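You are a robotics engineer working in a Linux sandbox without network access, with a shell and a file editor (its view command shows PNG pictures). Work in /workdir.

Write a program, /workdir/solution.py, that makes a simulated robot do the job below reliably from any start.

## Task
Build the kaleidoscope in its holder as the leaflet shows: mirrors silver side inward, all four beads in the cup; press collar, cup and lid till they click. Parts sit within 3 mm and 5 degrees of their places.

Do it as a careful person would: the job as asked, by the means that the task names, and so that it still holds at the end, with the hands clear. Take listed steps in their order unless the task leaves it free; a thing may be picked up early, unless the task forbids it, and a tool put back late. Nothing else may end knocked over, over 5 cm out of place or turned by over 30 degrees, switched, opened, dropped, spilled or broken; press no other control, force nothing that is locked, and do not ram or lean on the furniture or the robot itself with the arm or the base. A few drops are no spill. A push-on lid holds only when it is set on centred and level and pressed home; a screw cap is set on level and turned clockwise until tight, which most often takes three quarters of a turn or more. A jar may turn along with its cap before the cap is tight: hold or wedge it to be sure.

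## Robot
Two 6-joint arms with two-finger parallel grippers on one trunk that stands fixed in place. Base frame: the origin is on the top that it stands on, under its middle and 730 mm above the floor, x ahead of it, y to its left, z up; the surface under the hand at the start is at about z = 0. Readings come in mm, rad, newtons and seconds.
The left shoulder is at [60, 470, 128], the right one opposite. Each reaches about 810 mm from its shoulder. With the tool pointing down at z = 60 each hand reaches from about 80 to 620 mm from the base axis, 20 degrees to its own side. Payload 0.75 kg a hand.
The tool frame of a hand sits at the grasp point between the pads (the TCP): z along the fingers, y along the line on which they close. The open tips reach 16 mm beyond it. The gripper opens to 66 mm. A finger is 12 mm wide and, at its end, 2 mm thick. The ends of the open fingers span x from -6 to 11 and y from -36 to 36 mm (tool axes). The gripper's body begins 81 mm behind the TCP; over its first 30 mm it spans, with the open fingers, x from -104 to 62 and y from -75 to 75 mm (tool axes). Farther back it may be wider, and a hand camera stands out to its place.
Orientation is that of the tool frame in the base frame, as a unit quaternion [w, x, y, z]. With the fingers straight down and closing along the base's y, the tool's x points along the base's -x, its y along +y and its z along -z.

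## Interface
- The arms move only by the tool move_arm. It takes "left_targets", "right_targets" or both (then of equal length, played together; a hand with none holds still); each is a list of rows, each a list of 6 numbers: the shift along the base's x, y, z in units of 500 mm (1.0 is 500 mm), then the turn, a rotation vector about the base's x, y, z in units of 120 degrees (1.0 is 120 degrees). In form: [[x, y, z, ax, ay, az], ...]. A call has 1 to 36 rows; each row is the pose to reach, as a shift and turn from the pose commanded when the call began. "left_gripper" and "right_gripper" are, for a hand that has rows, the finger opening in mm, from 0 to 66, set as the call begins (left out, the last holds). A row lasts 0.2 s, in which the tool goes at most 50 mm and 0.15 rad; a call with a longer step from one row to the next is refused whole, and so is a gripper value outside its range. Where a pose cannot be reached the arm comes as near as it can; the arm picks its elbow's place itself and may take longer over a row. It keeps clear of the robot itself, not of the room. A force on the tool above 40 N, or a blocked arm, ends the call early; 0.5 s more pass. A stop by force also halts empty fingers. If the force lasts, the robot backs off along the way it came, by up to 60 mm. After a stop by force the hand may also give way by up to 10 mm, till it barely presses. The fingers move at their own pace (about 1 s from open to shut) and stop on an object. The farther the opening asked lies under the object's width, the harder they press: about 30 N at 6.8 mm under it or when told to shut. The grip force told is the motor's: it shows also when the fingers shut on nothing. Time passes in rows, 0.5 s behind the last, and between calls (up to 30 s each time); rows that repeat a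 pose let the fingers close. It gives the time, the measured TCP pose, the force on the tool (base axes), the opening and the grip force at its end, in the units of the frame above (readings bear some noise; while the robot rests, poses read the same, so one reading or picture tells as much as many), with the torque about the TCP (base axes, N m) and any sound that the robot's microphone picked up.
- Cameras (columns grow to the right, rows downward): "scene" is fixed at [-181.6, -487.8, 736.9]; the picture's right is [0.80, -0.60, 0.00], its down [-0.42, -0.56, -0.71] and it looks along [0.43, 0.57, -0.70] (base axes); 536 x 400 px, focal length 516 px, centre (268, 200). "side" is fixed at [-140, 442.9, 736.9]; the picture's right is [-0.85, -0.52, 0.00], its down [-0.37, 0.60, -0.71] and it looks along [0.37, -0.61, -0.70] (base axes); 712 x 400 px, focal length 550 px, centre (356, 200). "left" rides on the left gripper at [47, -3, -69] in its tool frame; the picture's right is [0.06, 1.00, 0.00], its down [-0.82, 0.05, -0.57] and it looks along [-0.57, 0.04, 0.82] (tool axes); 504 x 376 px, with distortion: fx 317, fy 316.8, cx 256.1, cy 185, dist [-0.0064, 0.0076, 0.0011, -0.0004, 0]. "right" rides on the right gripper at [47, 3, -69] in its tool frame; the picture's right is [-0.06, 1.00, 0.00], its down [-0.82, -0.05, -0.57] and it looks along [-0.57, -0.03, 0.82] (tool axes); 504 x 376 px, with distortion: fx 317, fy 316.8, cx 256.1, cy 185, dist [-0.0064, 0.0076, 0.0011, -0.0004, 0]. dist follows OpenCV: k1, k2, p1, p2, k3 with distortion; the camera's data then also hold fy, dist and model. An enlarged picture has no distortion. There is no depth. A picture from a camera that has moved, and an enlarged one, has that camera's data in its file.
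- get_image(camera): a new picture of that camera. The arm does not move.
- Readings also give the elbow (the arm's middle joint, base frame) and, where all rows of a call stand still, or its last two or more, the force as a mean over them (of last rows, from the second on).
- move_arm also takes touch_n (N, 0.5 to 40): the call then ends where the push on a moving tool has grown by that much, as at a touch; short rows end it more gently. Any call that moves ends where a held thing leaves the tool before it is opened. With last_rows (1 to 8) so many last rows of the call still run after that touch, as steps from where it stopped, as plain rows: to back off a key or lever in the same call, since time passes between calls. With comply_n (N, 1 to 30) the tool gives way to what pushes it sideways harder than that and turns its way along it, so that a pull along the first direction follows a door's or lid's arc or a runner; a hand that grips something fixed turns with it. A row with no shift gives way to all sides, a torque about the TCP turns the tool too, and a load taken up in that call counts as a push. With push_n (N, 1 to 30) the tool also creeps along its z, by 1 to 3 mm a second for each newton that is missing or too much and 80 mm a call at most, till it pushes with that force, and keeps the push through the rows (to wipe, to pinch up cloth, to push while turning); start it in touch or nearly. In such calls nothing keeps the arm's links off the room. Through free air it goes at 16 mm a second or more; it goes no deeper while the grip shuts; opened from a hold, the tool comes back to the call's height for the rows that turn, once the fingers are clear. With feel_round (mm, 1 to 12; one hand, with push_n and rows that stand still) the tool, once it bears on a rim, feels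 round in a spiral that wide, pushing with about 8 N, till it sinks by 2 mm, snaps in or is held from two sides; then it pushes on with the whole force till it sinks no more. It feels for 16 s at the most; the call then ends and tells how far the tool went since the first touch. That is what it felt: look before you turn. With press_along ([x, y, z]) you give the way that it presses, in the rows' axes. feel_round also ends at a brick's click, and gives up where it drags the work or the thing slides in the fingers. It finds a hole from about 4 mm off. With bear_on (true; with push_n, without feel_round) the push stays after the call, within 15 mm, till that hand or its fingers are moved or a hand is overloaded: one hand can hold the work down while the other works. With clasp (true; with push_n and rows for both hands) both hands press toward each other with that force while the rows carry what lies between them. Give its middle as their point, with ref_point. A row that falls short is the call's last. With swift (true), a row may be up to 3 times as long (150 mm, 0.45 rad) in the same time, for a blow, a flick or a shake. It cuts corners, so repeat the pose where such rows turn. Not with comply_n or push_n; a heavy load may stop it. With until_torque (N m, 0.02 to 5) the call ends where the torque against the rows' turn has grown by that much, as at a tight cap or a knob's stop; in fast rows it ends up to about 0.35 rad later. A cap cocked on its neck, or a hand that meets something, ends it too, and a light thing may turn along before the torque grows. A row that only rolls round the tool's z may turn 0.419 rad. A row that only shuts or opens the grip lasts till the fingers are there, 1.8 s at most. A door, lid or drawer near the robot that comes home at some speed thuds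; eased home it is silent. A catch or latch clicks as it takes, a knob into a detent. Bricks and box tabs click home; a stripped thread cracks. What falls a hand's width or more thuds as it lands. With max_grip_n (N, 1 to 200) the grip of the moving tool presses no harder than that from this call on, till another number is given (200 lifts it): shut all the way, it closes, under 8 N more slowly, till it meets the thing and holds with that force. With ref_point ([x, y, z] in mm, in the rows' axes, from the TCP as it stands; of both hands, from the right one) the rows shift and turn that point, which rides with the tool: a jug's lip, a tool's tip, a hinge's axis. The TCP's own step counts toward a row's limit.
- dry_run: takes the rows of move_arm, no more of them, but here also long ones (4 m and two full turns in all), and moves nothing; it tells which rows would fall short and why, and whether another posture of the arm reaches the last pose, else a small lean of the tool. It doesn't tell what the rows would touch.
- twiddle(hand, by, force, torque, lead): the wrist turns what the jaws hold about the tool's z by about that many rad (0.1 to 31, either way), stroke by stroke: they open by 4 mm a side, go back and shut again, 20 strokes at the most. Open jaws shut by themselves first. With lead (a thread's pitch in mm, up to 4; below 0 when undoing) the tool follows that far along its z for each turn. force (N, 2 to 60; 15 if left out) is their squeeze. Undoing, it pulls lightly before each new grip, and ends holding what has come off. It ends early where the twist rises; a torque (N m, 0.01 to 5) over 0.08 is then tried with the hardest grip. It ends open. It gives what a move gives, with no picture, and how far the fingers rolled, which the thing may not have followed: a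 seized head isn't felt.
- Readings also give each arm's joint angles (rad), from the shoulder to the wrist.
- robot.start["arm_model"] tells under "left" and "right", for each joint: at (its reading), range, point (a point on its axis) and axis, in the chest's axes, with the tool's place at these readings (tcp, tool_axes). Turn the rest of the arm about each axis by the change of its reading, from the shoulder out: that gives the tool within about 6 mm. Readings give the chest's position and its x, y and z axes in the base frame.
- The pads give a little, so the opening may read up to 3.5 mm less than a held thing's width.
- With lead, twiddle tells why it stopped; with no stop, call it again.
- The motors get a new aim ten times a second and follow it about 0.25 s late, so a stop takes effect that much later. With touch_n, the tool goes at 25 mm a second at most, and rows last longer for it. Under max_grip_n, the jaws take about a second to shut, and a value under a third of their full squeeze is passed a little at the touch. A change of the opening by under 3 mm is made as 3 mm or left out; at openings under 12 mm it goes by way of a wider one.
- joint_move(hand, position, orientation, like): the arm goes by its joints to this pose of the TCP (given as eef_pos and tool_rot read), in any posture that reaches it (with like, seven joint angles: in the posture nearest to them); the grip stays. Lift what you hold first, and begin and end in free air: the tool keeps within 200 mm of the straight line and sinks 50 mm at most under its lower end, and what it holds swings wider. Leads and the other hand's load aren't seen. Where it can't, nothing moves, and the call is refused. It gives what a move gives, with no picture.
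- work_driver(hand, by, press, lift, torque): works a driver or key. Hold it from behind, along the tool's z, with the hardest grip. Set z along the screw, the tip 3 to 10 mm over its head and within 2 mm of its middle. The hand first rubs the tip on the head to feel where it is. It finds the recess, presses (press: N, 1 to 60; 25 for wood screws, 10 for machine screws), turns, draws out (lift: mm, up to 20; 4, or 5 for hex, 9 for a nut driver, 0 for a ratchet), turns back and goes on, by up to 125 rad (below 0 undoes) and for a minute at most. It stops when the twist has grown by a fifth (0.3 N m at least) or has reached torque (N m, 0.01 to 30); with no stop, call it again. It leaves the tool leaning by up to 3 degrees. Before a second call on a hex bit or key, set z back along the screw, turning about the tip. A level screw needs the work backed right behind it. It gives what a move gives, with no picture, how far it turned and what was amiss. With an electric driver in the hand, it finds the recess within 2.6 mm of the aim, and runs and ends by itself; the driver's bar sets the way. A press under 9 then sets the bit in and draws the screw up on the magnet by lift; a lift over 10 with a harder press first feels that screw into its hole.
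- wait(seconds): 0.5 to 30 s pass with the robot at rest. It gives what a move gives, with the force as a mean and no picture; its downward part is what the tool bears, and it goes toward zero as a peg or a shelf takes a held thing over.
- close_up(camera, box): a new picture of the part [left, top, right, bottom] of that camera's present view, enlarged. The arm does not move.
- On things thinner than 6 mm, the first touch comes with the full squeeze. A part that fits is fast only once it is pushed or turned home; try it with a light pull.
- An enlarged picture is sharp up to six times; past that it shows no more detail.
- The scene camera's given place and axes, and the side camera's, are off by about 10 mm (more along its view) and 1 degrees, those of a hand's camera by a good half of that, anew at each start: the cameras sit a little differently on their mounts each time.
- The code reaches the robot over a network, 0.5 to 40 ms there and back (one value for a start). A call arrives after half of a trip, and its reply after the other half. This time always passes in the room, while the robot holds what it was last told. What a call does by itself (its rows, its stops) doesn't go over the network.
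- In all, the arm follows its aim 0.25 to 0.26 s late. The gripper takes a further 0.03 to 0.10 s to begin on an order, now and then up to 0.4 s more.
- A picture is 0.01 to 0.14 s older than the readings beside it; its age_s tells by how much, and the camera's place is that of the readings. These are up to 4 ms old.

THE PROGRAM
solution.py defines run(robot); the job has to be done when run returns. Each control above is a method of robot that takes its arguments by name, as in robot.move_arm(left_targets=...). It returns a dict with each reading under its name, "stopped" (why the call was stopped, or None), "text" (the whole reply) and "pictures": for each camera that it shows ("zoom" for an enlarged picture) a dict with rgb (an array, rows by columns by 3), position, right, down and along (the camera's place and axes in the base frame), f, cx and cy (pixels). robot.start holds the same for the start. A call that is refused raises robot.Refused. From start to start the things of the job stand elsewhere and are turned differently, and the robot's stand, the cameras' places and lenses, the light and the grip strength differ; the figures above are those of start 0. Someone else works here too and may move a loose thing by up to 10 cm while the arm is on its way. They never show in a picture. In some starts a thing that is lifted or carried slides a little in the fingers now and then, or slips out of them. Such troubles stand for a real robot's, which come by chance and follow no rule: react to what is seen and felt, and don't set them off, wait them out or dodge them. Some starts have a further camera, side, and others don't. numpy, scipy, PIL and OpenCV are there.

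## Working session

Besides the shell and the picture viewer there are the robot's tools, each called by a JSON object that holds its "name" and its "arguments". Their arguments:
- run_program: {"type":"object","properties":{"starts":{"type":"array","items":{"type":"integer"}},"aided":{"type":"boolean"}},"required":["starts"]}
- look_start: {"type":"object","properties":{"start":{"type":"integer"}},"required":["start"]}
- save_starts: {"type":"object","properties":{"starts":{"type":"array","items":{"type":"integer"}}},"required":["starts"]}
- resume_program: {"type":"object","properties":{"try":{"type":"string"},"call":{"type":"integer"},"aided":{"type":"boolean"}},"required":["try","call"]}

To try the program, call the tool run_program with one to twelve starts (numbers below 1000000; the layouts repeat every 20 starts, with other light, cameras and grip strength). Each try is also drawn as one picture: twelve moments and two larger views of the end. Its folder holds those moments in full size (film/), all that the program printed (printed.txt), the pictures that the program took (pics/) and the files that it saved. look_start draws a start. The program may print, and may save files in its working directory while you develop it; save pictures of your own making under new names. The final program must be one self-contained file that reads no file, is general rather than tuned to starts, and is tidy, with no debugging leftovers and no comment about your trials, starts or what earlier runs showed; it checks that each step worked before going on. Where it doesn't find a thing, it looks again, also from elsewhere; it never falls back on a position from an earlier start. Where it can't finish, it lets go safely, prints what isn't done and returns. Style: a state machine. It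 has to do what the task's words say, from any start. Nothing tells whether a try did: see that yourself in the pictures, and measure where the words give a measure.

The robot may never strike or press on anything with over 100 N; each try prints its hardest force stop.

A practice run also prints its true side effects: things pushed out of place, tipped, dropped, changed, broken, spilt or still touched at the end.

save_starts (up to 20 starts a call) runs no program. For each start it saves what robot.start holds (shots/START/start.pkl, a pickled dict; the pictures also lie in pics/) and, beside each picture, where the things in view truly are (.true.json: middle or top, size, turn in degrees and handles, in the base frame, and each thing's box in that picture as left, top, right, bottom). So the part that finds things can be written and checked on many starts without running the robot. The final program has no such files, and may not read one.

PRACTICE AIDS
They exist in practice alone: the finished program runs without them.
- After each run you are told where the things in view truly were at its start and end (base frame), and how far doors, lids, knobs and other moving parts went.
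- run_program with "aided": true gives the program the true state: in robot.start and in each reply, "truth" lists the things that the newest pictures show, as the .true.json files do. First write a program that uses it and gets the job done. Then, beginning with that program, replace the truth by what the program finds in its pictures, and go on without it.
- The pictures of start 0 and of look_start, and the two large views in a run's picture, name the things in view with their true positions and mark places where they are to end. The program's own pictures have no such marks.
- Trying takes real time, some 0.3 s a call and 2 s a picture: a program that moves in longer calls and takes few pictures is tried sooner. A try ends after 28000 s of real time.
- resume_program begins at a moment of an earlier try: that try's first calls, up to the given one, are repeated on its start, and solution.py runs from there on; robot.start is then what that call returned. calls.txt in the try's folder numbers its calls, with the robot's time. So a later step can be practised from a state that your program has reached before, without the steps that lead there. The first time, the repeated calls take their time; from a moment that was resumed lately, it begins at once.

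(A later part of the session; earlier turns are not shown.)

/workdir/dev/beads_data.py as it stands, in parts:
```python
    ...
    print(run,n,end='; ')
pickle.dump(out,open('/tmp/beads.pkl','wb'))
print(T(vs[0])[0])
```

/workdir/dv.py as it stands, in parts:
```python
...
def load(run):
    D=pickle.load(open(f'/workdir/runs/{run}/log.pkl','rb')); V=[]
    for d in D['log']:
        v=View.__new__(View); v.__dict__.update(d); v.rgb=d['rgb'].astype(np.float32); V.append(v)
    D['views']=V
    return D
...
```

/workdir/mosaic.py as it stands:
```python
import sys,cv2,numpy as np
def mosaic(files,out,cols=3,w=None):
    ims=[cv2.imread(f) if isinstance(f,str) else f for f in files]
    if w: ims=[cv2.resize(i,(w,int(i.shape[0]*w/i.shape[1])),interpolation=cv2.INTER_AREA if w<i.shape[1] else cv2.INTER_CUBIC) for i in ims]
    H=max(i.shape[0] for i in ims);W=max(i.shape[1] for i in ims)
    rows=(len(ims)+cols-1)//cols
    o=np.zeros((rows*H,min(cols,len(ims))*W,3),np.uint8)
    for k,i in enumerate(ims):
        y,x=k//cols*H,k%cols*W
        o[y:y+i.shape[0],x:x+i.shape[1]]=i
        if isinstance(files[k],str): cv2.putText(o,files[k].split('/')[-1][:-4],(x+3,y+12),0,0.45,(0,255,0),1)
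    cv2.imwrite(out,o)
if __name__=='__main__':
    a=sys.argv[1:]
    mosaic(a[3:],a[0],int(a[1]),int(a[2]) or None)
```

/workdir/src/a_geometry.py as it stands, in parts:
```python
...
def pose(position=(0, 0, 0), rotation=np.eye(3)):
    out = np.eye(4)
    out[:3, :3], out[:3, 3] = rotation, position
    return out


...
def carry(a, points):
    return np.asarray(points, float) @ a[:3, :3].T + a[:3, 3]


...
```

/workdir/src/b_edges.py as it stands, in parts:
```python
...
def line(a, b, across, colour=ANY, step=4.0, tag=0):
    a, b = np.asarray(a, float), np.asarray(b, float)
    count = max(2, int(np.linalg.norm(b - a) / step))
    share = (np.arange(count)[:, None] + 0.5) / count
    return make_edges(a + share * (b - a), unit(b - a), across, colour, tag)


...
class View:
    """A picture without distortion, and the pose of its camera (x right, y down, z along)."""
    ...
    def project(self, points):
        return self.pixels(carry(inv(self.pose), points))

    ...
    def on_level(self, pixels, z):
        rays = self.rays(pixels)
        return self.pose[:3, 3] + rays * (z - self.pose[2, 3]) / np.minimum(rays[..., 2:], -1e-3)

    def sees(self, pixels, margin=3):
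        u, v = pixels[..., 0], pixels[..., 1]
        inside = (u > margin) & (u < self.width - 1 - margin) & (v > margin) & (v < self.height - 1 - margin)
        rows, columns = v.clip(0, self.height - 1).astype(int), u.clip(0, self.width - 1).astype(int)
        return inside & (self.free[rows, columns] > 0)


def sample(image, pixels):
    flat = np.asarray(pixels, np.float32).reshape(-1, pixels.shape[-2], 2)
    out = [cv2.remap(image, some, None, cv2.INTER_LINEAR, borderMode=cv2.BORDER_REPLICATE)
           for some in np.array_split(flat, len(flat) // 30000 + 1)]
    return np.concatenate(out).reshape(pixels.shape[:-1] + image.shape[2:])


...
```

View /workdir/pics/m.png

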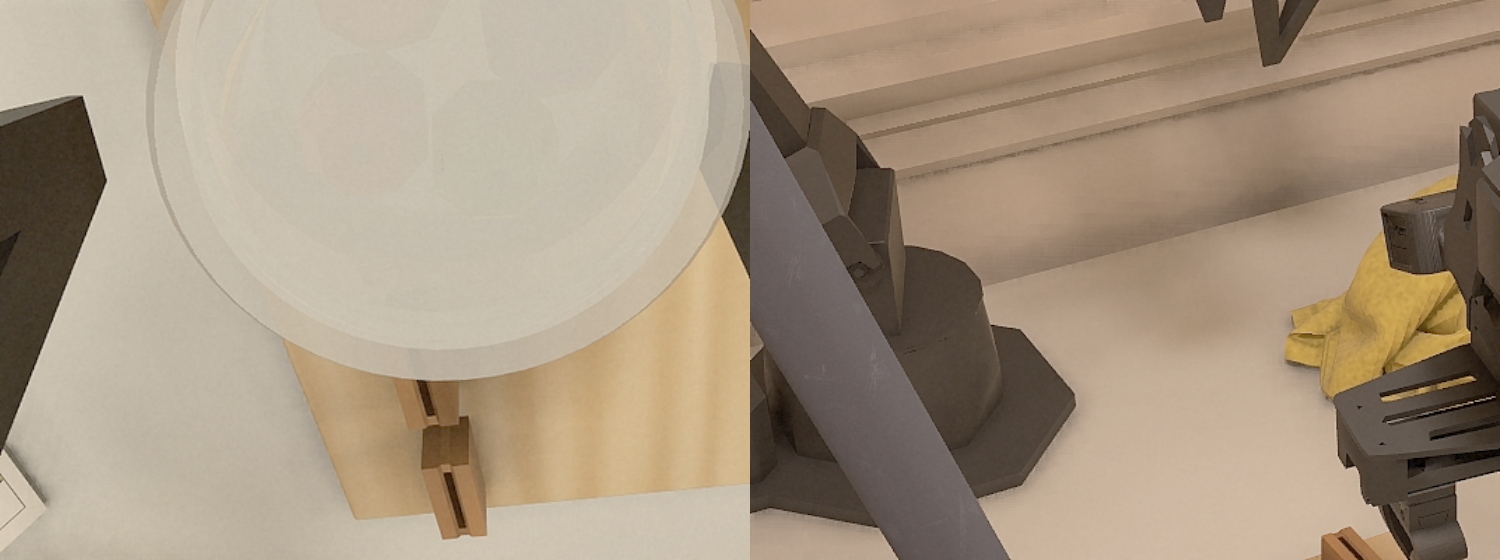

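```bash
cd /workdir && awk '/^aim mirror 1/{f=1} f' runs/014_start200/log.txt | head -32 | cut -c1-170; grep -h -A8 "^take lid" runs/0{08,09,14}*/log.txt | grep "grip 0" | awk '{printf "%s/%s ",$5,$6}'; echo;  grep -h -A9 "^take cup" runs/0{08,09,14}*/log.txt | grep "grip 0" | awk '{printf "%s/%s ",$5,$6}'; echo; grep -h -A9 "^take collar" runs/0{08,09,14}*/log.txt | grep "grip 0" | awk '{printf "%s/%s ",$5,$6}'; echo;  grep -h -A9 "^take mirror" runs/014*/log.txt | grep "grip 0" | awk '{printf "%s/%s ",$5,$6}'; awk '$2>95 && $2<125' runs/014_start200/calls.txt | tr '\n' ';'
```

```text
aim mirror 1 left t=84 n=30
. learn v14 (286, 0.93) [-0.3 -0.3 -1.1] [ 0.3 -0. 0.2]
. learn v15 (293, 0.87) [0.4 0.4 0.9] [ 0. -0. 0.]
. held [ 2.2 0.24 84.8 ] z[ 0.23 -0.14] yaw 89.4 | true [ 12. -1. 175.] yaw -90.0 tilt 1 est-true [0.2 0.8 1.2]
. line [ 11.7 -2.5 196.7] err [ 0.2 -0.3 -1.6] [ 0.2 -0.1 0.1] F [ 6. -20. 6.]
. learn v16 (279, 0.93) [ 0. -0.1 0. ] [0. 0. 0.]
. learn v17 (277, 0.87) [ 0.3 -0. 0.2] [0. 0. 0.]
. held [ 1.67 0.25 85. ] z[ 0.51 -0.17] yaw 89.4 | true [ 12. -1. 160.] yaw -90.0 tilt 1 est-true [0.1 0.4 1.1]
. line [ 11.8 -2.4 192.9] err [ 0. -0.1 0.2] [-0.1 -0.1 0.1] F [ 5. -19. 6.]
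insert mirror 1 left t=88 n=32
. line [ 11.8 -2.4 181.9] err [-0.1 -0.1 2.7] [-0. -0. -0.] F [ 4. -16. 6.]
. line [ 11.8 -2.4 150. ] err [ 0.7 -1.2 -0.6] [-0. 0.3 -0.1] F [ 5. -17. 3.]
. line [ 11.8 -2.4 106.9] err [-0.4 1. -2.7] [ 0.1 0. -0. ] F [ 4. -11. 4.]
release mirror 1 left t=93 n=35
. grip 9 -> 8.6 0.0
. line [ 9.4 -1.8 158. ] err [ 0.9 1.2 -1.3] [0.5 0.1 0.4] F [ 1. -0. -6.]
check mirror 1 left t=97 n=37
. line [ -0. 11.9 156. ] err [-0.4 -1.2 0.6] [-0.4 0.2 0.1] F [ 4. -13. 3.]
. grip 66 -> 65.9 0.1
. learn v18 (244, 0.51) [0.2 1.3 0.2] [-0.1 -0. 0.1]
. learn v19 None [0. 0. 0.] [ 0. -0. -0.]
. seated mirror 1 None | true [ 30. 195. 63.] tilt 0; [ 30. 135. 63.] tilt 0; [-29. 10. 77.] tilt 67; tube [-25. 6. 64.] -97.0 67
. line [ 30. -5.1 156. ] err [ 0.5 -0.4 0.5] [-0.3 -0.1 -0. ] F [-2. 4. 0.]
. grip 66 -> 65.9 0.1
. learn v20 (221, 0.53) [-0.1 -0.7 -0.1] [ 0.2 -0. -0. ]
. learn v21 None [0. 0. 0.] [ 0. -0. -0.]
. seated mirror 1 None | true [ 30. 195. 63.] tilt 0; [ 30. 135. 63.] tilt 0; [-29. 10. 77.] tilt 67; tube [-25. 6. 64.] -97.0 67
. line [-20.1 34.8 156.1] err [-1.8 -0.3 0.5] [ 0. -0.1 0. ] F [ 4. -14. 3.]
. grip 66 -> 65.9 0.0
. learn v22 (271, 0.54) [-0.1 -0.5 -0.2] [0. 0.1 0. ]
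. learn v23 None [0. 0. 0.] [ 0. -0. -0.]
. seated mirror 1 None | true [ 30. 195. 63.] tilt 0; [ 30. 135. 63.] tilt 0; [-29. 10. 77.] tilt 67; tube [-25. 6. 64.] -97.0 67
55.9/32.8 55.9/32.8 55.3/32.7 55.8/32.3 
47.6/32.9 48.5/33.0 47.4/33.2 49.0/31.3 48.6/32.9 48.5/33.0 48.6/32.5 
55.6/33.0 55.9/33.0 55.1/32.9 54.1/31.3 55.5/32.6 54.1/32.4 56.1/32.9 
1.3/31.2 1.2/33.3 1.2/32.8 1.2/33.5 1.3/33.3 1.3/32.5 1.3/33.2 1.5/33.0 1.5/32.7 1.5/33.1 1.4/30.6 1.4/31.2 1.4/31.0 1.3/32.9 1.3/32.7 1.3/33.2 1.3/33.1 1.3/33.2 1.3/33.2 1.4/33.7 1.4/33.3 1.4/32.8 54 96.8 s move_arm;55 97.8 s move_arm;56 98.7 s move_arm;57 101.0 s move_arm;58 101.0 s get_image;59 101.2 s close_up;60 103.0 s move_arm;61 103.9 s move_arm;62 105.6 s move_arm;63 105.6 s get_image;64 105.8 s close_up;65 107.7 s move_arm;66 108.6 s move_arm;67 110.4 s move_arm;68 110.4 s get_image;69 110.5 s close_up;70 117.3 s move_arm;71 118.8 s move_arm;72 120.6 s move_arm;73 122.3 s move_arm;74 122.3 s get_image;grep: runs/008*/log.txt: No such file or directory
grep: runs/009*/log.txt: No such file or directory
grep: runs/008*/log.txt: No such file or directory
grep: runs/009*/log.txt: No such file or directory
grep: runs/008*/log.txt: No such file or directory
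grep: runs/009*/log.txt: No such file or directory
```

```bash
cd /workdir && awk '$2>86 && $2<98' runs/014_start200/calls.txt | tr '\n' ';'; cat > solution.py <<'E'
import numpy as np
def run(robot):
    def tr(r):
        t=r.get('truth'); t=t.get('things',t) if isinstance(t,dict) else t
        print(r.get('clock'),r.get('left_eef_pos'),r.get('left_gripper_width'),r.get('left_contact_force'),r.get('heard'),[(x['name'][:6],x['centre'],x['tilt']) for x in t or [] if x['name'] in('kaleidoscope tube','mirror strip') and x['centre'][1]<70])
    tr(robot.start)
    robot.close_up(camera='left',box=[180,80,330,192])
    robot.close_up(camera='right',box=[180,120,330,232])
    tr(robot.move_arm(left_targets=[[0]*6]*6,left_gripper=9))
    robot.close_up(camera='left',box=[180,80,330,192])
    tr(robot.close_up(camera='right',box=[180,120,330,232]))
    tr(robot.move_arm(left_targets=[[0,0,10/500,0,0,0]]*3))
    robot.close_up(camera='left',box=[180,80,330,192])
    tr(robot.close_up(camera='right',box=[180,120,330,232]))
E
```

```text
46 86.3 s move_arm;47 86.3 s get_image;48 86.3 s close_up;49 88.0 s move_arm;50 89.3 s move_arm;51 91.0 s move_arm;52 93.0 s move_arm;53 94.9 s move_arm;54 96.8 s move_arm;55 97.8 s move_arm;
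```

{"name": "resume_program", "arguments": {"try": "014_start200", "call": 52, "aided": true}}

```text
start 200: the program ran to its end; ended at 96 s after 8 calls; force stops 0; side effects: kal mirror2 is still touched; kal tube is still touched; picture: runs/017_start200/film.png
truly, at the start (base frame, mm): mirror strip middle [213.0, 185.0, 63.0], turned -90.0 degrees; mirror strip middle [213.0, 125.0, 63.0], turned -90.0 degrees; mirror strip middle [213.0, 65.0, 63.0], turned -90.0 degrees; faceted bead middle [128.0, -31.0, 20.0], turned -48.0 degrees; faceted bead middle [258.0, -59.0, 20.0], turned -7.0 degrees; faceted bead middle [88.0, -155.0, 20.0], turned 77.0 degrees; faceted bead middle [163.0, -249.0, 8.0], turned 132.0 degrees; tube collar middle [280.0, 82.0, 26.0], turned -156.0 degrees; bead cup middle [204.0, -131.0, 27.0], turned -166.0 degrees; frosted lid middle [240.0, -237.0, 16.0], turned -55.0 degrees; kaleidoscope leaflet middle [475.0, -20.0, 133.0], turned -94.0 degrees; kaleidoscope tube middle [183.0, -10.0, 58.0], turned -90.0 degrees; teal painting smock middle [399.0, -367.0, 24.0], its own corners (two of the hem, then the upper outer ends) [[412.0, -271.0, 5.0], [487.0, -453.0, 3.0], [424.0, -410.0, 8.0], [344.0, -373.0, 3.0]], the middle of its top edge [465.0, -343.0, 1.0], 20% lying open; kit board middle [163.0, -10.0, 19.0], turned -90.0 degrees; yellow painted t-shirt middle [396.0, 359.0, 32.0], its own corners (two of the hem, then the upper outer ends) [[317.0, 355.0, 1.0], [389.0, 363.0, 1.0], [445.0, 261.0, 1.0], [341.0, 436.0, 1.0]], the middle of its top edge [480.0, 337.0, 5.0], 20% lying open
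truly, at the end (base frame, mm): mirror strip middle [213.0, 185.0, 63.0], turned -90.0 degrees; mirror strip middle [213.0, 125.0, 63.0], turned -90.0 degrees; mirror strip middle [195.0, -9.0, 76.0], turned -90.0 degrees; faceted bead middle [128.0, -31.0, 20.0], turned -48.0 degrees; faceted bead middle [258.0, -59.0, 20.0], turned -7.0 degrees; faceted bead middle [88.0, -155.0, 20.0], turned 77.0 degrees; faceted bead middle [163.0, -249.0, 8.0], turned 132.0 degrees; tube collar middle [280.0, 82.0, 26.0], turned -156.0 degrees; bead cup middle [204.0, -131.0, 27.0], turned -166.0 degrees; frosted lid middle [240.0, -237.0, 16.0], turned -55.0 degrees; kaleidoscope tube middle [184.0, -9.0, 64.0], turned -90.0 degrees; kit board middle [163.0, -10.0, 19.0], turned -90.0 degrees; kaleidoscope leaflet middle [475.0, -20.0, 133.0], turned -94.0 degrees; teal painting smock middle [399.0, -367.0, 24.0], its own corners (two of the hem, then the upper outer ends) [[412.0, -271.0, 5.0], [487.0, -453.0, 3.0], [424.0, -410.0, 8.0], [344.0, -373.0, 3.0]], the middle of its top edge [465.0, -343.0, 1.0], 20% lying open; yellow painted t-shirt middle [396.0, 359.0, 32.0], its own corners (two of the hem, then the upper outer ends) [[317.0, 355.0, 1.0], [389.0, 363.0, 1.0], [445.0, 261.0, 1.0], [341.0, 436.0, 1.0]], the middle of its top edge [480.0, 337.0, 5.0], 20% lying open
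93.0 [190.6, -16.2, 120.7] 1.3 [2.1, -10.6, 3.2] None [('mirror', [195.0, -9.0, 70.0], 1), ('kaleid', [183.0, -9.0, 58.0], 0)]
94.9 [188.5, -16.5, 120.8] 8.6 [2.0, -11.0, 6.3] None [('mirror', [196.0, -10.0, 70.0], 1), ('kaleid', [184.0, -10.0, 58.0], 1)]
None None None None None [('mirror', [196.0, -10.0, 70.0], 1), ('kaleid', [184.0, -10.0, 58.0], 1)]
96.1 [188.0, -14.8, 127.0] 8.6 [-3.8, 9.2, -4.8] None [('mirror', [195.0, -9.0, 76.0], 0), ('kaleid', [184.0, -9.0, 64.0], 1)]
None None None None None [('mirror', [195.0, -9.0, 76.0], 0), ('kaleid', [184.0, -9.0, 64.0], 1)]
```

```bash
cd /workdir && python3 - <<'E'
import cv2,glob
from mosaic import mosaic
f=sorted(glob.glob('runs/017_start200/pics/*zoom*.png'))
ims=[cv2.imread(x) for x in f]
ims=[(255*(i/255.)**0.6).astype('uint8') for i in ims]
mosaic(ims[0::2]+ims[1::2],'pics/m.png',3)
E
```

```text
(no output)
```

View /workdir/pics/m.png

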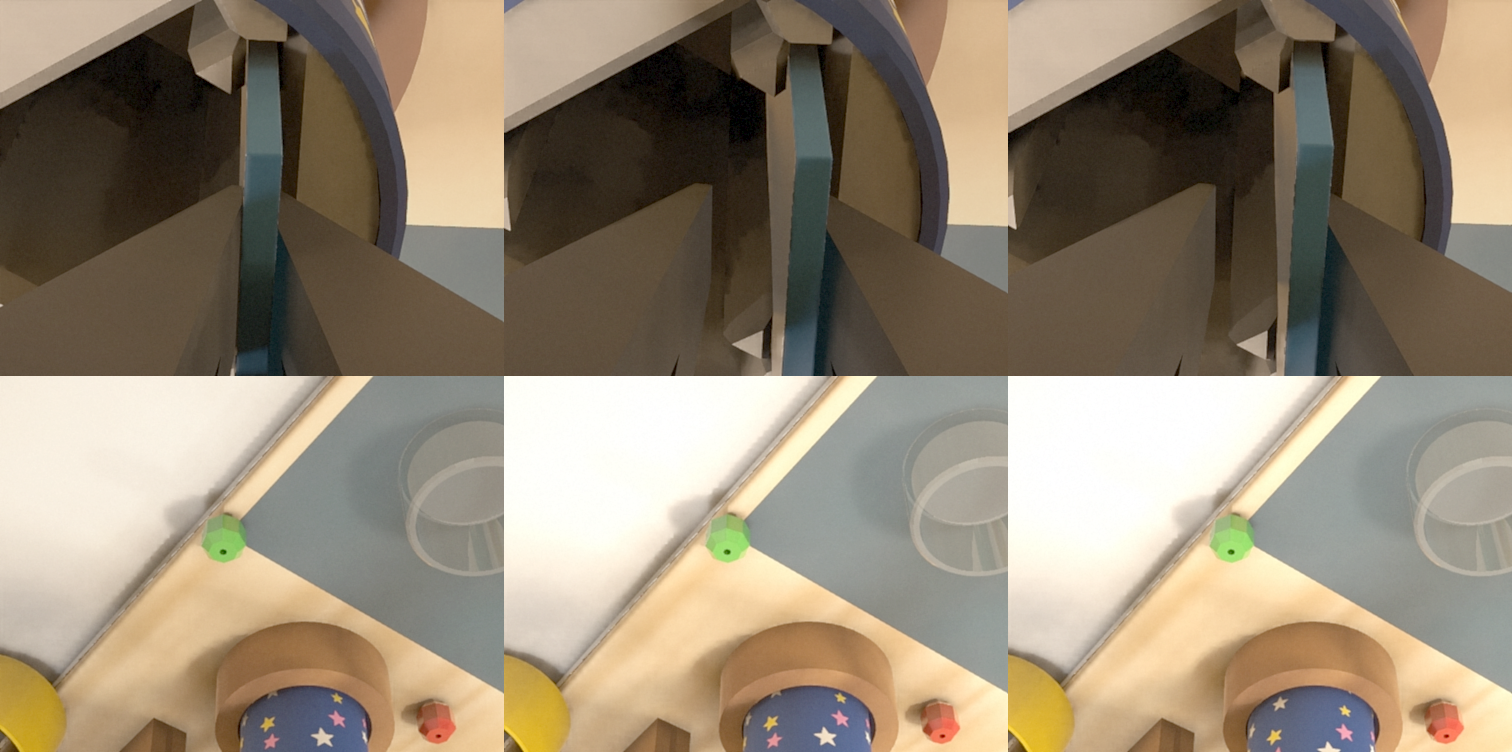

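```bash
cd /workdir && cat > solution.py <<'E'
import numpy as np
def run(robot):
    def tr(tag,r):
        t=robot.get_image(camera='right').get('truth'); t=t.get('things',t) if isinstance(t,dict) else t
        print(tag,r.get('left_eef_pos'),r.get('left_gripper_width'),r.get('left_grasp_force'),r.get('left_contact_force'),[(x['centre'],x['tilt']) for x in t or [] if x['name'] in('kaleidoscope tube','mirror strip') and x['centre'][1]<50])
    def mv(d=(0,0,0),**k): tr(str(d)+str(k),robot.move_arm(left_targets=[[*(np.array(d)/500),0,0,0]]*5,**k))
    mv(left_gripper=9)
    mv(left_gripper=13)
    mv(left_gripper=17)
    mv((0,0,-5))
    mv((0,0,-5))
    mv((0,0,10))
    mv((0,0,8))
E
```

```text
(no output)
```

{"name": "resume_program", "arguments": {"try": "014_start200", "call": 52, "aided": true}}

```text
start 200: the program ran to its end; ended at 104 s after 14 calls; force stops 0; side effects: kal mirror2 is still touched; kal tube is still touched; picture: runs/018_start200/film.png
truly, at the start (base frame, mm): mirror strip middle [213.0, 185.0, 63.0], turned -90.0 degrees; mirror strip middle [213.0, 125.0, 63.0], turned -90.0 degrees; mirror strip middle [213.0, 65.0, 63.0], turned -90.0 degrees; faceted bead middle [128.0, -31.0, 20.0], turned -48.0 degrees; faceted bead middle [258.0, -59.0, 20.0], turned -7.0 degrees; faceted bead middle [88.0, -155.0, 20.0], turned 77.0 degrees; faceted bead middle [163.0, -249.0, 8.0], turned 132.0 degrees; tube collar middle [280.0, 82.0, 26.0], turned -156.0 degrees; bead cup middle [204.0, -131.0, 27.0], turned -166.0 degrees; frosted lid middle [240.0, -237.0, 16.0], turned -55.0 degrees; kaleidoscope leaflet middle [475.0, -20.0, 133.0], turned -94.0 degrees; kaleidoscope tube middle [183.0, -10.0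, 58.0], turned -90.0 degrees; teal painting smock middle [399.0, -367.0, 24.0], its own corners (two of the hem, then the upper outer ends) [[412.0, -271.0, 5.0], [487.0, -453.0, 3.0], [424.0, -410.0, 8.0], [344.0, -373.0, 3.0]], the middle of its top edge [465.0, -343.0, 1.0], 20% lying open; kit board middle [163.0, -10.0, 19.0], turned -90.0 degrees; yellow painted t-shirt middle [396.0, 359.0, 32.0], its own corners (two of the hem, then the upper outer ends) [[317.0, 355.0, 1.0], [389.0, 363.0, 1.0], [445.0, 261.0, 1.0], [341.0, 436.0, 1.0]], the middle of its top edge [480.0, 337.0, 5.0], 20% lying open
truly, at the end (base frame, mm): mirror strip middle [213.0, 185.0, 63.0], turned -90.0 degrees; mirror strip middle [213.0, 125.0, 63.0], turned -90.0 degrees; mirror strip middle [196.0, -10.0, 75.0], turned -92.0 degrees; faceted bead middle [128.0, -31.0, 20.0], turned -48.0 degrees; faceted bead middle [258.0, -59.0, 20.0], turned -7.0 degrees; faceted bead middle [88.0, -155.0, 20.0], turned 77.0 degrees; faceted bead middle [163.0, -249.0, 8.0], turned 132.0 degrees; tube collar middle [280.0, 82.0, 26.0], turned -156.0 degrees; bead cup middle [204.0, -131.0, 27.0], turned -166.0 degrees; frosted lid middle [240.0, -237.0, 16.0], turned -55.0 degrees; kaleidoscope tube middle [184.0, -10.0, 66.0], turned -91.0 degrees; kit board middle [163.0, -10.0, 19.0], turned -90.0 degrees; kaleidoscope leaflet middle [475.0, -20.0, 133.0], turned -94.0 degrees; teal painting smock middle [399.0, -367.0, 24.0], its own corners (two of the hem, then the upper outer ends) [[412.0, -271.0, 5.0], [487.0, -453.0, 3.0], [424.0, -410.0, 8.0], [344.0, -373.0, 3.0]], the middle of its top edge [465.0, -343.0, 1.0], 20% lying open; yellow painted t-shirt middle [396.0, 359.0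, 32.0], its own corners (two of the hem, then the upper outer ends) [[317.0, 355.0, 1.0], [389.0, 363.0, 1.0], [445.0, 261.0, 1.0], [341.0, 436.0, 1.0]], the middle of its top edge [480.0, 337.0, 5.0], 20% lying open
(0, 0, 0){'left_gripper': 9} [188.3, -16.5, 120.7] 8.6 0.1 [2.2, -11.2, 4.8] [([196.0, -10.0, 70.0], 1), ([184.0, -10.0, 58.0], 1)]
(0, 0, 0){'left_gripper': 13} [187.7, -16.5, 120.6] 12.3 0.0 [2.4, -9.3, 4.3] [([196.0, -10.0, 70.0], 1), ([185.0, -10.0, 59.0], 1)]
(0, 0, 0){'left_gripper': 17} [186.5, -16.8, 121.0] 17.3 0.1 [-0.2, -4.8, 2.5] [([197.0, -10.0, 70.0], 2), ([185.0, -10.0, 59.0], 2)]
(0, 0, -5){} [186.7, -17.8, 120.8] 17.1 0.0 [1.4, -8.3, 9.3] [([197.0, -11.0, 70.0], 2), ([185.0, -10.0, 59.0], 3)]
(0, 0, -5){} [187.4, -17.7, 120.3] 16.9 0.0 [0.2, -4.1, 12.1] [([197.0, -11.0, 67.0], 2), ([185.0, -10.0, 59.0], 2)]
(0, 0, 10){} [185.5, -16.8, 121.3] 17.3 0.0 [-3.8, 8.3, -3.2] [([196.0, -10.0, 68.0], 1), ([184.0, -10.0, 60.0], 1)]
(0, 0, 8){} [185.7, -16.6, 127.7] 17.3 0.0 [-3.1, 9.9, -3.0] [([196.0, -10.0, 75.0], 1), ([184.0, -10.0, 66.0], 1)]
```

```bash
cd /workdir && cat > solution.py <<'E'
import numpy as np
def run(robot):
    def tr(tag,r):
        t=robot.get_image(camera='right').get('truth'); t=t.get('things',t) if isinstance(t,dict) else t
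        print(tag,r.get('right_eef_pos'),r.get('right_gripper_width'),r.get('right_grasp_force'),r.get('right_contact_force'),[(x['centre'],x['tilt']) for x in t or [] if x['name'] in('kaleidoscope tube','frosted lid')])
    def mv(d=(0,0,0),**k): tr(str(d)+str(k),robot.move_arm(right_targets=[[*(np.array(d)/500),0,0,0]]*5,**k))
    mv()
    robot.close_up(camera='right',box=[330,60,480,172])
    mv(right_gripper=66)
    robot.close_up(camera='right',box=[330,60,480,172])
    mv((0,0,8))
    mv((0,0,8))
E
```

```text
(no output)
```

{"name": "resume_program", "arguments": {"try": "014_start209", "call": 481, "aided": true}}

```text
start 209: the program ran to its end; ended at 657 s after 10 calls; force stops 0; side effects: none; picture: runs/019_start209/film.png
truly, at the start (base frame, mm): mirror strip middle [213.0, 185.0, 63.0], turned -90.0 degrees; mirror strip middle [213.0, 125.0, 63.0], turned -90.0 degrees; mirror strip middle [213.0, 65.0, 63.0], turned -90.0 degrees; faceted bead middle [147.0, -71.0, 20.0], turned 154.0 degrees; faceted bead middle [130.0, 192.0, 20.0], turned -43.0 degrees; faceted bead middle [237.0, -157.0, 20.0], turned -129.0 degrees; faceted bead middle [182.0, 85.0, 20.0], turned 63.0 degrees; tube collar middle [277.0, 98.0, 26.0], turned 140.0 degrees; bead cup middle [275.0, -48.0, 23.0], turned 113.0 degrees; frosted lid middle [250.0, -223.0, 17.0], turned -26.0 degrees; kaleidoscope tube middle [183.0, -10.0, 58.0], turned -90.0 degrees; kaleidoscope leaflet middle [496.0, -12.0, 133.0], turned -91.0 degrees; yellow painted t-shirt middle [396.0, 359.0, 32.0], its own corners (two of the hem, then the upper outer ends) [[317.0, 355.0, 1.0], [389.0, 363.0, 1.0], [445.0, 261.0, 1.0], [341.0, 436.0, 1.0]], the middle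 of its top edge [480.0, 337.0, 5.0], 20% lying open; kit board middle [163.0, -10.0, 19.0], turned -90.0 degrees; teal painting smock middle [399.0, -367.0, 24.0], its own corners (two of the hem, then the upper outer ends) [[412.0, -271.0, 5.0], [487.0, -453.0, 3.0], [424.0, -410.0, 8.0], [344.0, -373.0, 3.0]], the middle of its top edge [465.0, -343.0, 1.0], 20% lying open
truly, at the end (base frame, mm): mirror strip middle [177.0, -20.0, 67.0], turned 149.0 degrees; mirror strip middle [177.0, 0.0, 67.0], turned 29.0 degrees; mirror strip middle [195.0, -10.0, 67.0], turned -91.0 degrees; faceted bead middle [193.0, -7.0, 132.0], turned -164.0 degrees; faceted bead middle [179.0, 0.0, 132.0], turned -123.0 degrees; faceted bead middle [187.0, -24.0, 132.0], turned -63.0 degrees; faceted bead middle [170.0, -15.0, 132.0], turned 22.0 degrees; tube collar middle [183.0, -10.0, 112.0], turned -116.0 degrees; bead cup middle [183.0, -10.0, 135.0], turned -5.0 degrees; frosted lid middle [183.0, -10.0, 149.0], turned -88.0 degrees; kaleidoscope tube middle [183.0, -10.0, 58.0], turned -91.0 degrees; kit board middle [163.0, -10.0, 19.0], turned -90.0 degrees; yellow painted t-shirt middle [396.0, 359.0, 32.0], its own corners (two of the hem, then the upper outer ends) [[317.0, 355.0, 1.0], [389.0, 363.0, 1.0], [445.0, 261.0, 1.0], [341.0, 436.0, 1.0]], the middle of its top edge [480.0, 337.0, 5.0], 20% lying open; kaleidoscope leaflet middle [496.0, -12.0, 133.0], turned -91.0 degrees; teal painting smock middle [399.0, -367.0, 24.0], its own corners (two of the hem, then the upper outer ends) [[412.0, -271.0, 5.0], [487.0, -453.0, 3.0], [424.0, -410.0, 8.0], [344.0, -373.0, 3.0]], the middle of its top edge [465.0, -343.0, 1.0], 20% lying open
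(0, 0, 0){} [179.4, 1.4, 157.9] 55.3 32.5 [3.1, 11.8, 1.5] [([183.0, -10.0, 149.0], 0), ([183.0, -10.0, 58.0], 0)]
(0, 0, 0){'right_gripper': 66} [179.4, 1.3, 158.1] 65.9 0.2 [1.9, 8.0, 1.3] [([183.0, -10.0, 149.0], 0), ([183.0, -10.0, 58.0], 0)]
(0, 0, 8){} [179.1, 0.1, 162.2] 65.9 0.0 [0.6, -2.2, -4.5] [([183.0, -10.0, 149.0], 0), ([183.0, -10.0, 58.0], 0)]
(0, 0, 8){} [179.3, 0.4, 170.4] 65.9 0.0 [0.8, -1.5, -4.9] [([183.0, -10.0, 149.0], 0), ([183.0, -10.0, 58.0], 0)]
```

```bash
cd /workdir && cat > solution.py <<'E'
import numpy as np
def run(robot):
    def tr(tag,r):
        t=robot.get_image(camera='right').get('truth'); t=t.get('things',t) if isinstance(t,dict) else t
        print(tag,r.get('right_eef_pos'),r.get('right_gripper_width'),r.get('right_contact_force'),[(x['centre'],x['tilt']) for x in t or [] if x['name'] in('frosted lid',)])
    def mv(d=(0,0,0),**k): tr(str(d)+str(k),robot.move_arm(right_targets=[[*(np.array(d)/500),0,0,0]]*5,**k))
    robot.close_up(camera='right',box=[330,60,480,172])
    mv((-3,0,0))
    mv((-3,0,0))
    robot.close_up(camera='right',box=[330,60,480,172])
    mv((6,0,0))
    mv((0,0,-6))
    mv((0,0,-6))
    robot.close_up(camera='right',box=[330,60,480,172])
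    mv((0,0,-6))
    mv((0,0,18))
    mv((0,0,8))
E
```

```text
(no output)
```

{"name": "resume_program", "arguments": {"try": "014_start209", "call": 485, "aided": true}}

```text
start 209: the program ran to its end; ended at 670 s after 19 calls; force stops 0; side effects: none; picture: runs/020_start209/film.png
truly, at the start (base frame, mm): mirror strip middle [213.0, 185.0, 63.0], turned -90.0 degrees; mirror strip middle [213.0, 125.0, 63.0], turned -90.0 degrees; mirror strip middle [213.0, 65.0, 63.0], turned -90.0 degrees; faceted bead middle [147.0, -71.0, 20.0], turned 154.0 degrees; faceted bead middle [130.0, 192.0, 20.0], turned -43.0 degrees; faceted bead middle [237.0, -157.0, 20.0], turned -129.0 degrees; faceted bead middle [182.0, 85.0, 20.0], turned 63.0 degrees; tube collar middle [277.0, 98.0, 26.0], turned 140.0 degrees; bead cup middle [275.0, -48.0, 23.0], turned 113.0 degrees; frosted lid middle [250.0, -223.0, 17.0], turned -26.0 degrees; kaleidoscope tube middle [183.0, -10.0, 58.0], turned -90.0 degrees; kaleidoscope leaflet middle [496.0, -12.0, 133.0], turned -91.0 degrees; yellow painted t-shirt middle [396.0, 359.0, 32.0], its own corners (two of the hem, then the upper outer ends) [[317.0, 355.0, 1.0], [389.0, 363.0, 1.0], [445.0, 261.0, 1.0], [341.0, 436.0, 1.0]], the middle of its top edge [480.0, 337.0, 5.0], 20% lying open; kit board middle [163.0, -10.0, 19.0], turned -90.0 degrees; teal painting smock middle [399.0, -367.0, 24.0], its own corners (two of the hem, then the upper outer ends) [[412.0, -271.0, 5.0], [487.0, -453.0, 3.0], [424.0, -410.0, 8.0], [344.0, -373.0, 3.0]], the middle of its top edge [465.0, -343.0, 1.0], 20% lying open
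truly, at the end (base frame, mm): tube collar middle [183.0, -10.0, 112.0], turned -116.0 degrees; bead cup middle [183.0, -10.0, 135.0], turned -5.0 degrees; frosted lid middle [183.0, -10.0, 147.0], turned -88.0 degrees; kaleidoscope tube middle [183.0, -10.0, 58.0], turned -90.0 degrees; kit board middle [163.0, -10.0, 19.0], turned -90.0 degrees; yellow painted t-shirt middle [396.0, 359.0, 32.0], its own corners (two of the hem, then the upper outer ends) [[317.0, 355.0, 1.0], [389.0, 363.0, 1.0], [445.0, 261.0, 1.0], [341.0, 436.0, 1.0]], the middle of its top edge [480.0, 337.0, 5.0], 20% lying open; kaleidoscope leaflet middle [496.0, -12.0, 133.0], turned -91.0 degrees; teal painting smock middle [399.0, -367.0, 24.0], its own corners (two of the hem, then the upper outer ends) [[412.0, -271.0, 5.0], [487.0, -453.0, 3.0], [424.0, -410.0, 8.0], [344.0, -373.0, 3.0]], the middle of its top edge [465.0, -343.0, 1.0], 20% lying open
(-3, 0, 0){} [180.1, 2.3, 157.0] 65.9 [1.4, 1.6, -0.9] [([179.0, -7.0, 148.0], 2)]
(-3, 0, 0){} [177.1, 3.4, 156.9] 65.9 [0.0, 0.8, -0.4] [([176.0, -7.0, 149.0], 3)]
(6, 0, 0){} [180.2, 2.6, 157.1] 65.9 [-1.8, -6.5, -4.9] [([179.0, -7.0, 148.0], 2)]
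(0, 0, -6){} [180.6, 3.8, 155.7] 65.9 [1.8, 6.5, 3.7] [([183.0, -10.0, 147.0], 0)]
(0, 0, -6){} [180.4, 3.9, 150.7] 65.9 [0.4, 4.5, 3.4] [([183.0, -10.0, 147.0], 0)]
(0, 0, -6){} [180.5, 3.4, 145.1] 65.9 [1.3, 3.7, 2.6] [([183.0, -10.0, 147.0], 0)]
(0, 0, 18){} [179.9, 1.8, 155.5] 65.9 [-1.1, -5.6, -3.6] [([183.0, -10.0, 147.0], 0)]
(0, 0, 8){} [180.2, 2.1, 163.3] 65.9 [-1.1, -4.0, -3.7] [([183.0, -10.0, 147.0], 0)]
```

```bash
cd /workdir && python3 - <<'E'
import cv2,glob
from mosaic import mosaic
f=sorted(glob.glob('runs/019_start209/pics/*zoom*.png'))+sorted(glob.glob('runs/020_start209/pics/*zoom*.png'))
ims=[cv2.imread(x) for x in f]
ims=[(255*(i/255.)**0.8).astype('uint8') for i in ims]
mosaic(ims,'pics/m.png',3)
E
```

```text
(no output)
```

View /workdir/pics/m.png

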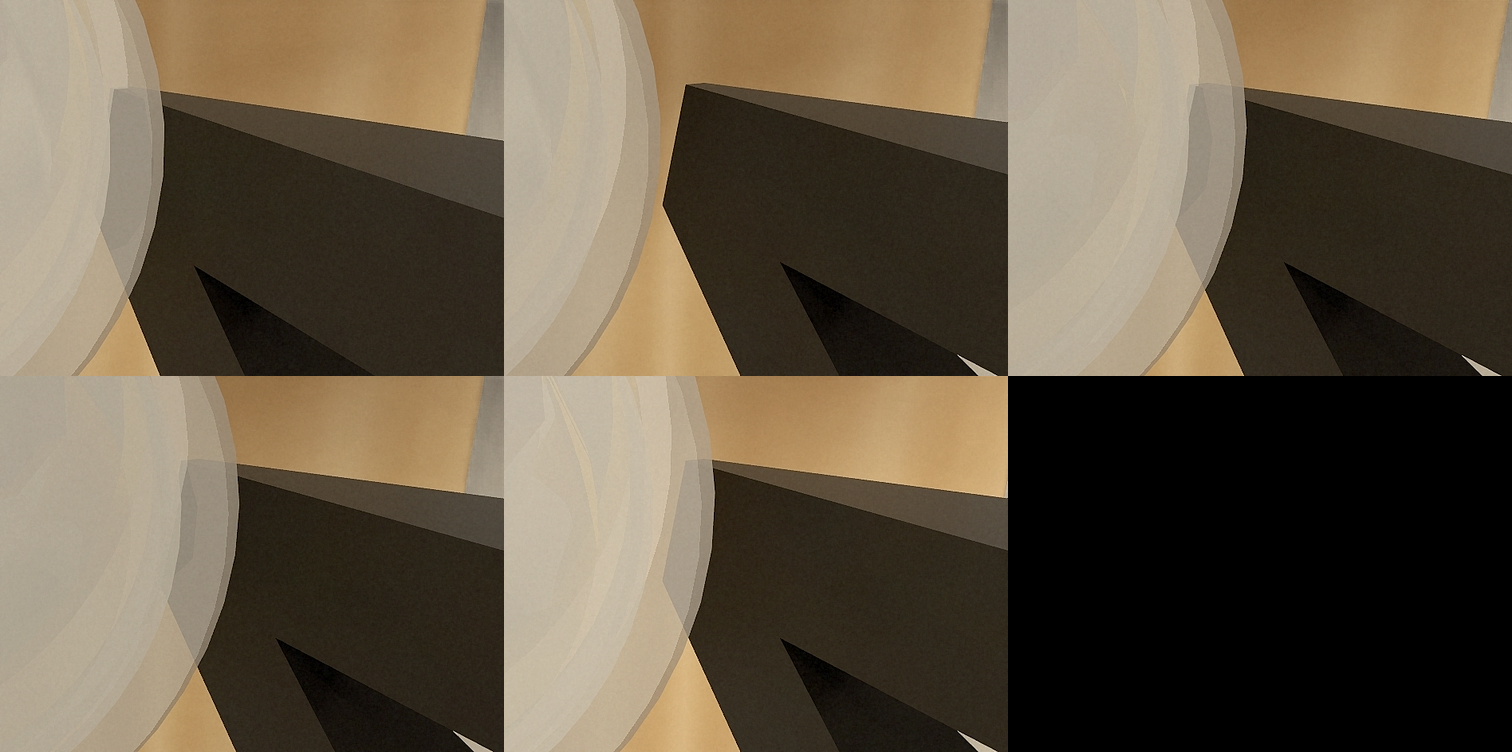

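```bash
cd /workdir && cat > /tmp/a.py <<'E'
from dv import *
data=pickle.load(open('/tmp/beads.pkl','rb'))
def mk(d):
    v=View.__new__(View); v.__dict__.update(d['view']); v.rgb=v.rgb.astype(np.float32); return v
im=np.full((900,1400,3),255,np.uint8)
rng=np.random.default_rng(0)
U=lambda r,b,o:(int(o+250+r*170),int(330-b*170))
for o in(0,700):
  for g in np.arange(-3,3,0.5):
    cv2.line(im,U(g,-3.3,o),U(g,2,o),(200,200,200)); cv2.line(im,U(-1.4,g,o),U(2.6,g,o),(200,200,200)); cv2.putText(im,f'{g}',U(g,1.8,o),0,.4,(0,0,0)); cv2.putText(im,f'{g}',U(-1.4,g,o),0,.4,(0,0,0))
for d in data:
    v=mk(d); S=cv2.GaussianBlur(v.rgb,(0,0),1.0); lg=np.log(S+4)
    mask=np.zeros(v.free.shape,np.uint8)
    for p in d['beads']:
        if carry(inv(v.pose),p)[2]>20:
            dd=np.linalg.norm(p-v.pose[:3,3]); c=v.project(p); r=8.2*v.f/dd
            cv2.circle(mask,tuple(c.round().astype(int)),int(2*r),1,-1)
            if v.sees(c,4) and r>6:
                a=rng.uniform(0,7,14); q=c+np.c_[np.cos(a),np.sin(a)]*r*0.7*np.sqrt(rng.uniform(0,1,(14,1)))
                for l,s in zip(sample(lg,q[None])[0],sample(S,q[None])[0]):
                    cv2.circle(im,U(l[0]-l[1],l[2]-l[1],0),2 if p[2]>100 else 1,(0,0,0) if p[2]>100 else tuple(map(int,s[::-1])),-1)
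    g=v.on_level(np.stack(np.meshgrid(np.arange(504),np.arange(376)),-1),12)
    ok=(mask==0)&(v.free>0)&(np.abs(g[...,0]+30)<200)&(np.abs(g[...,1])<330)&(lg.max(2)>3.3)
    ys,xs=np.nonzero(ok); k=rng.integers(0,len(ys),500)
    for y,x in zip(ys[k],xs[k]):
        l=lg[y,x]; cv2.circle(im,U(l[0]-l[1],l[2]-l[1],700),1,tuple(map(int,S[y,x,::-1])),-1)
cv2.imwrite('pics/m.png',im)
E
python3 - < /tmp/a.py
```

```text
(no output)
```

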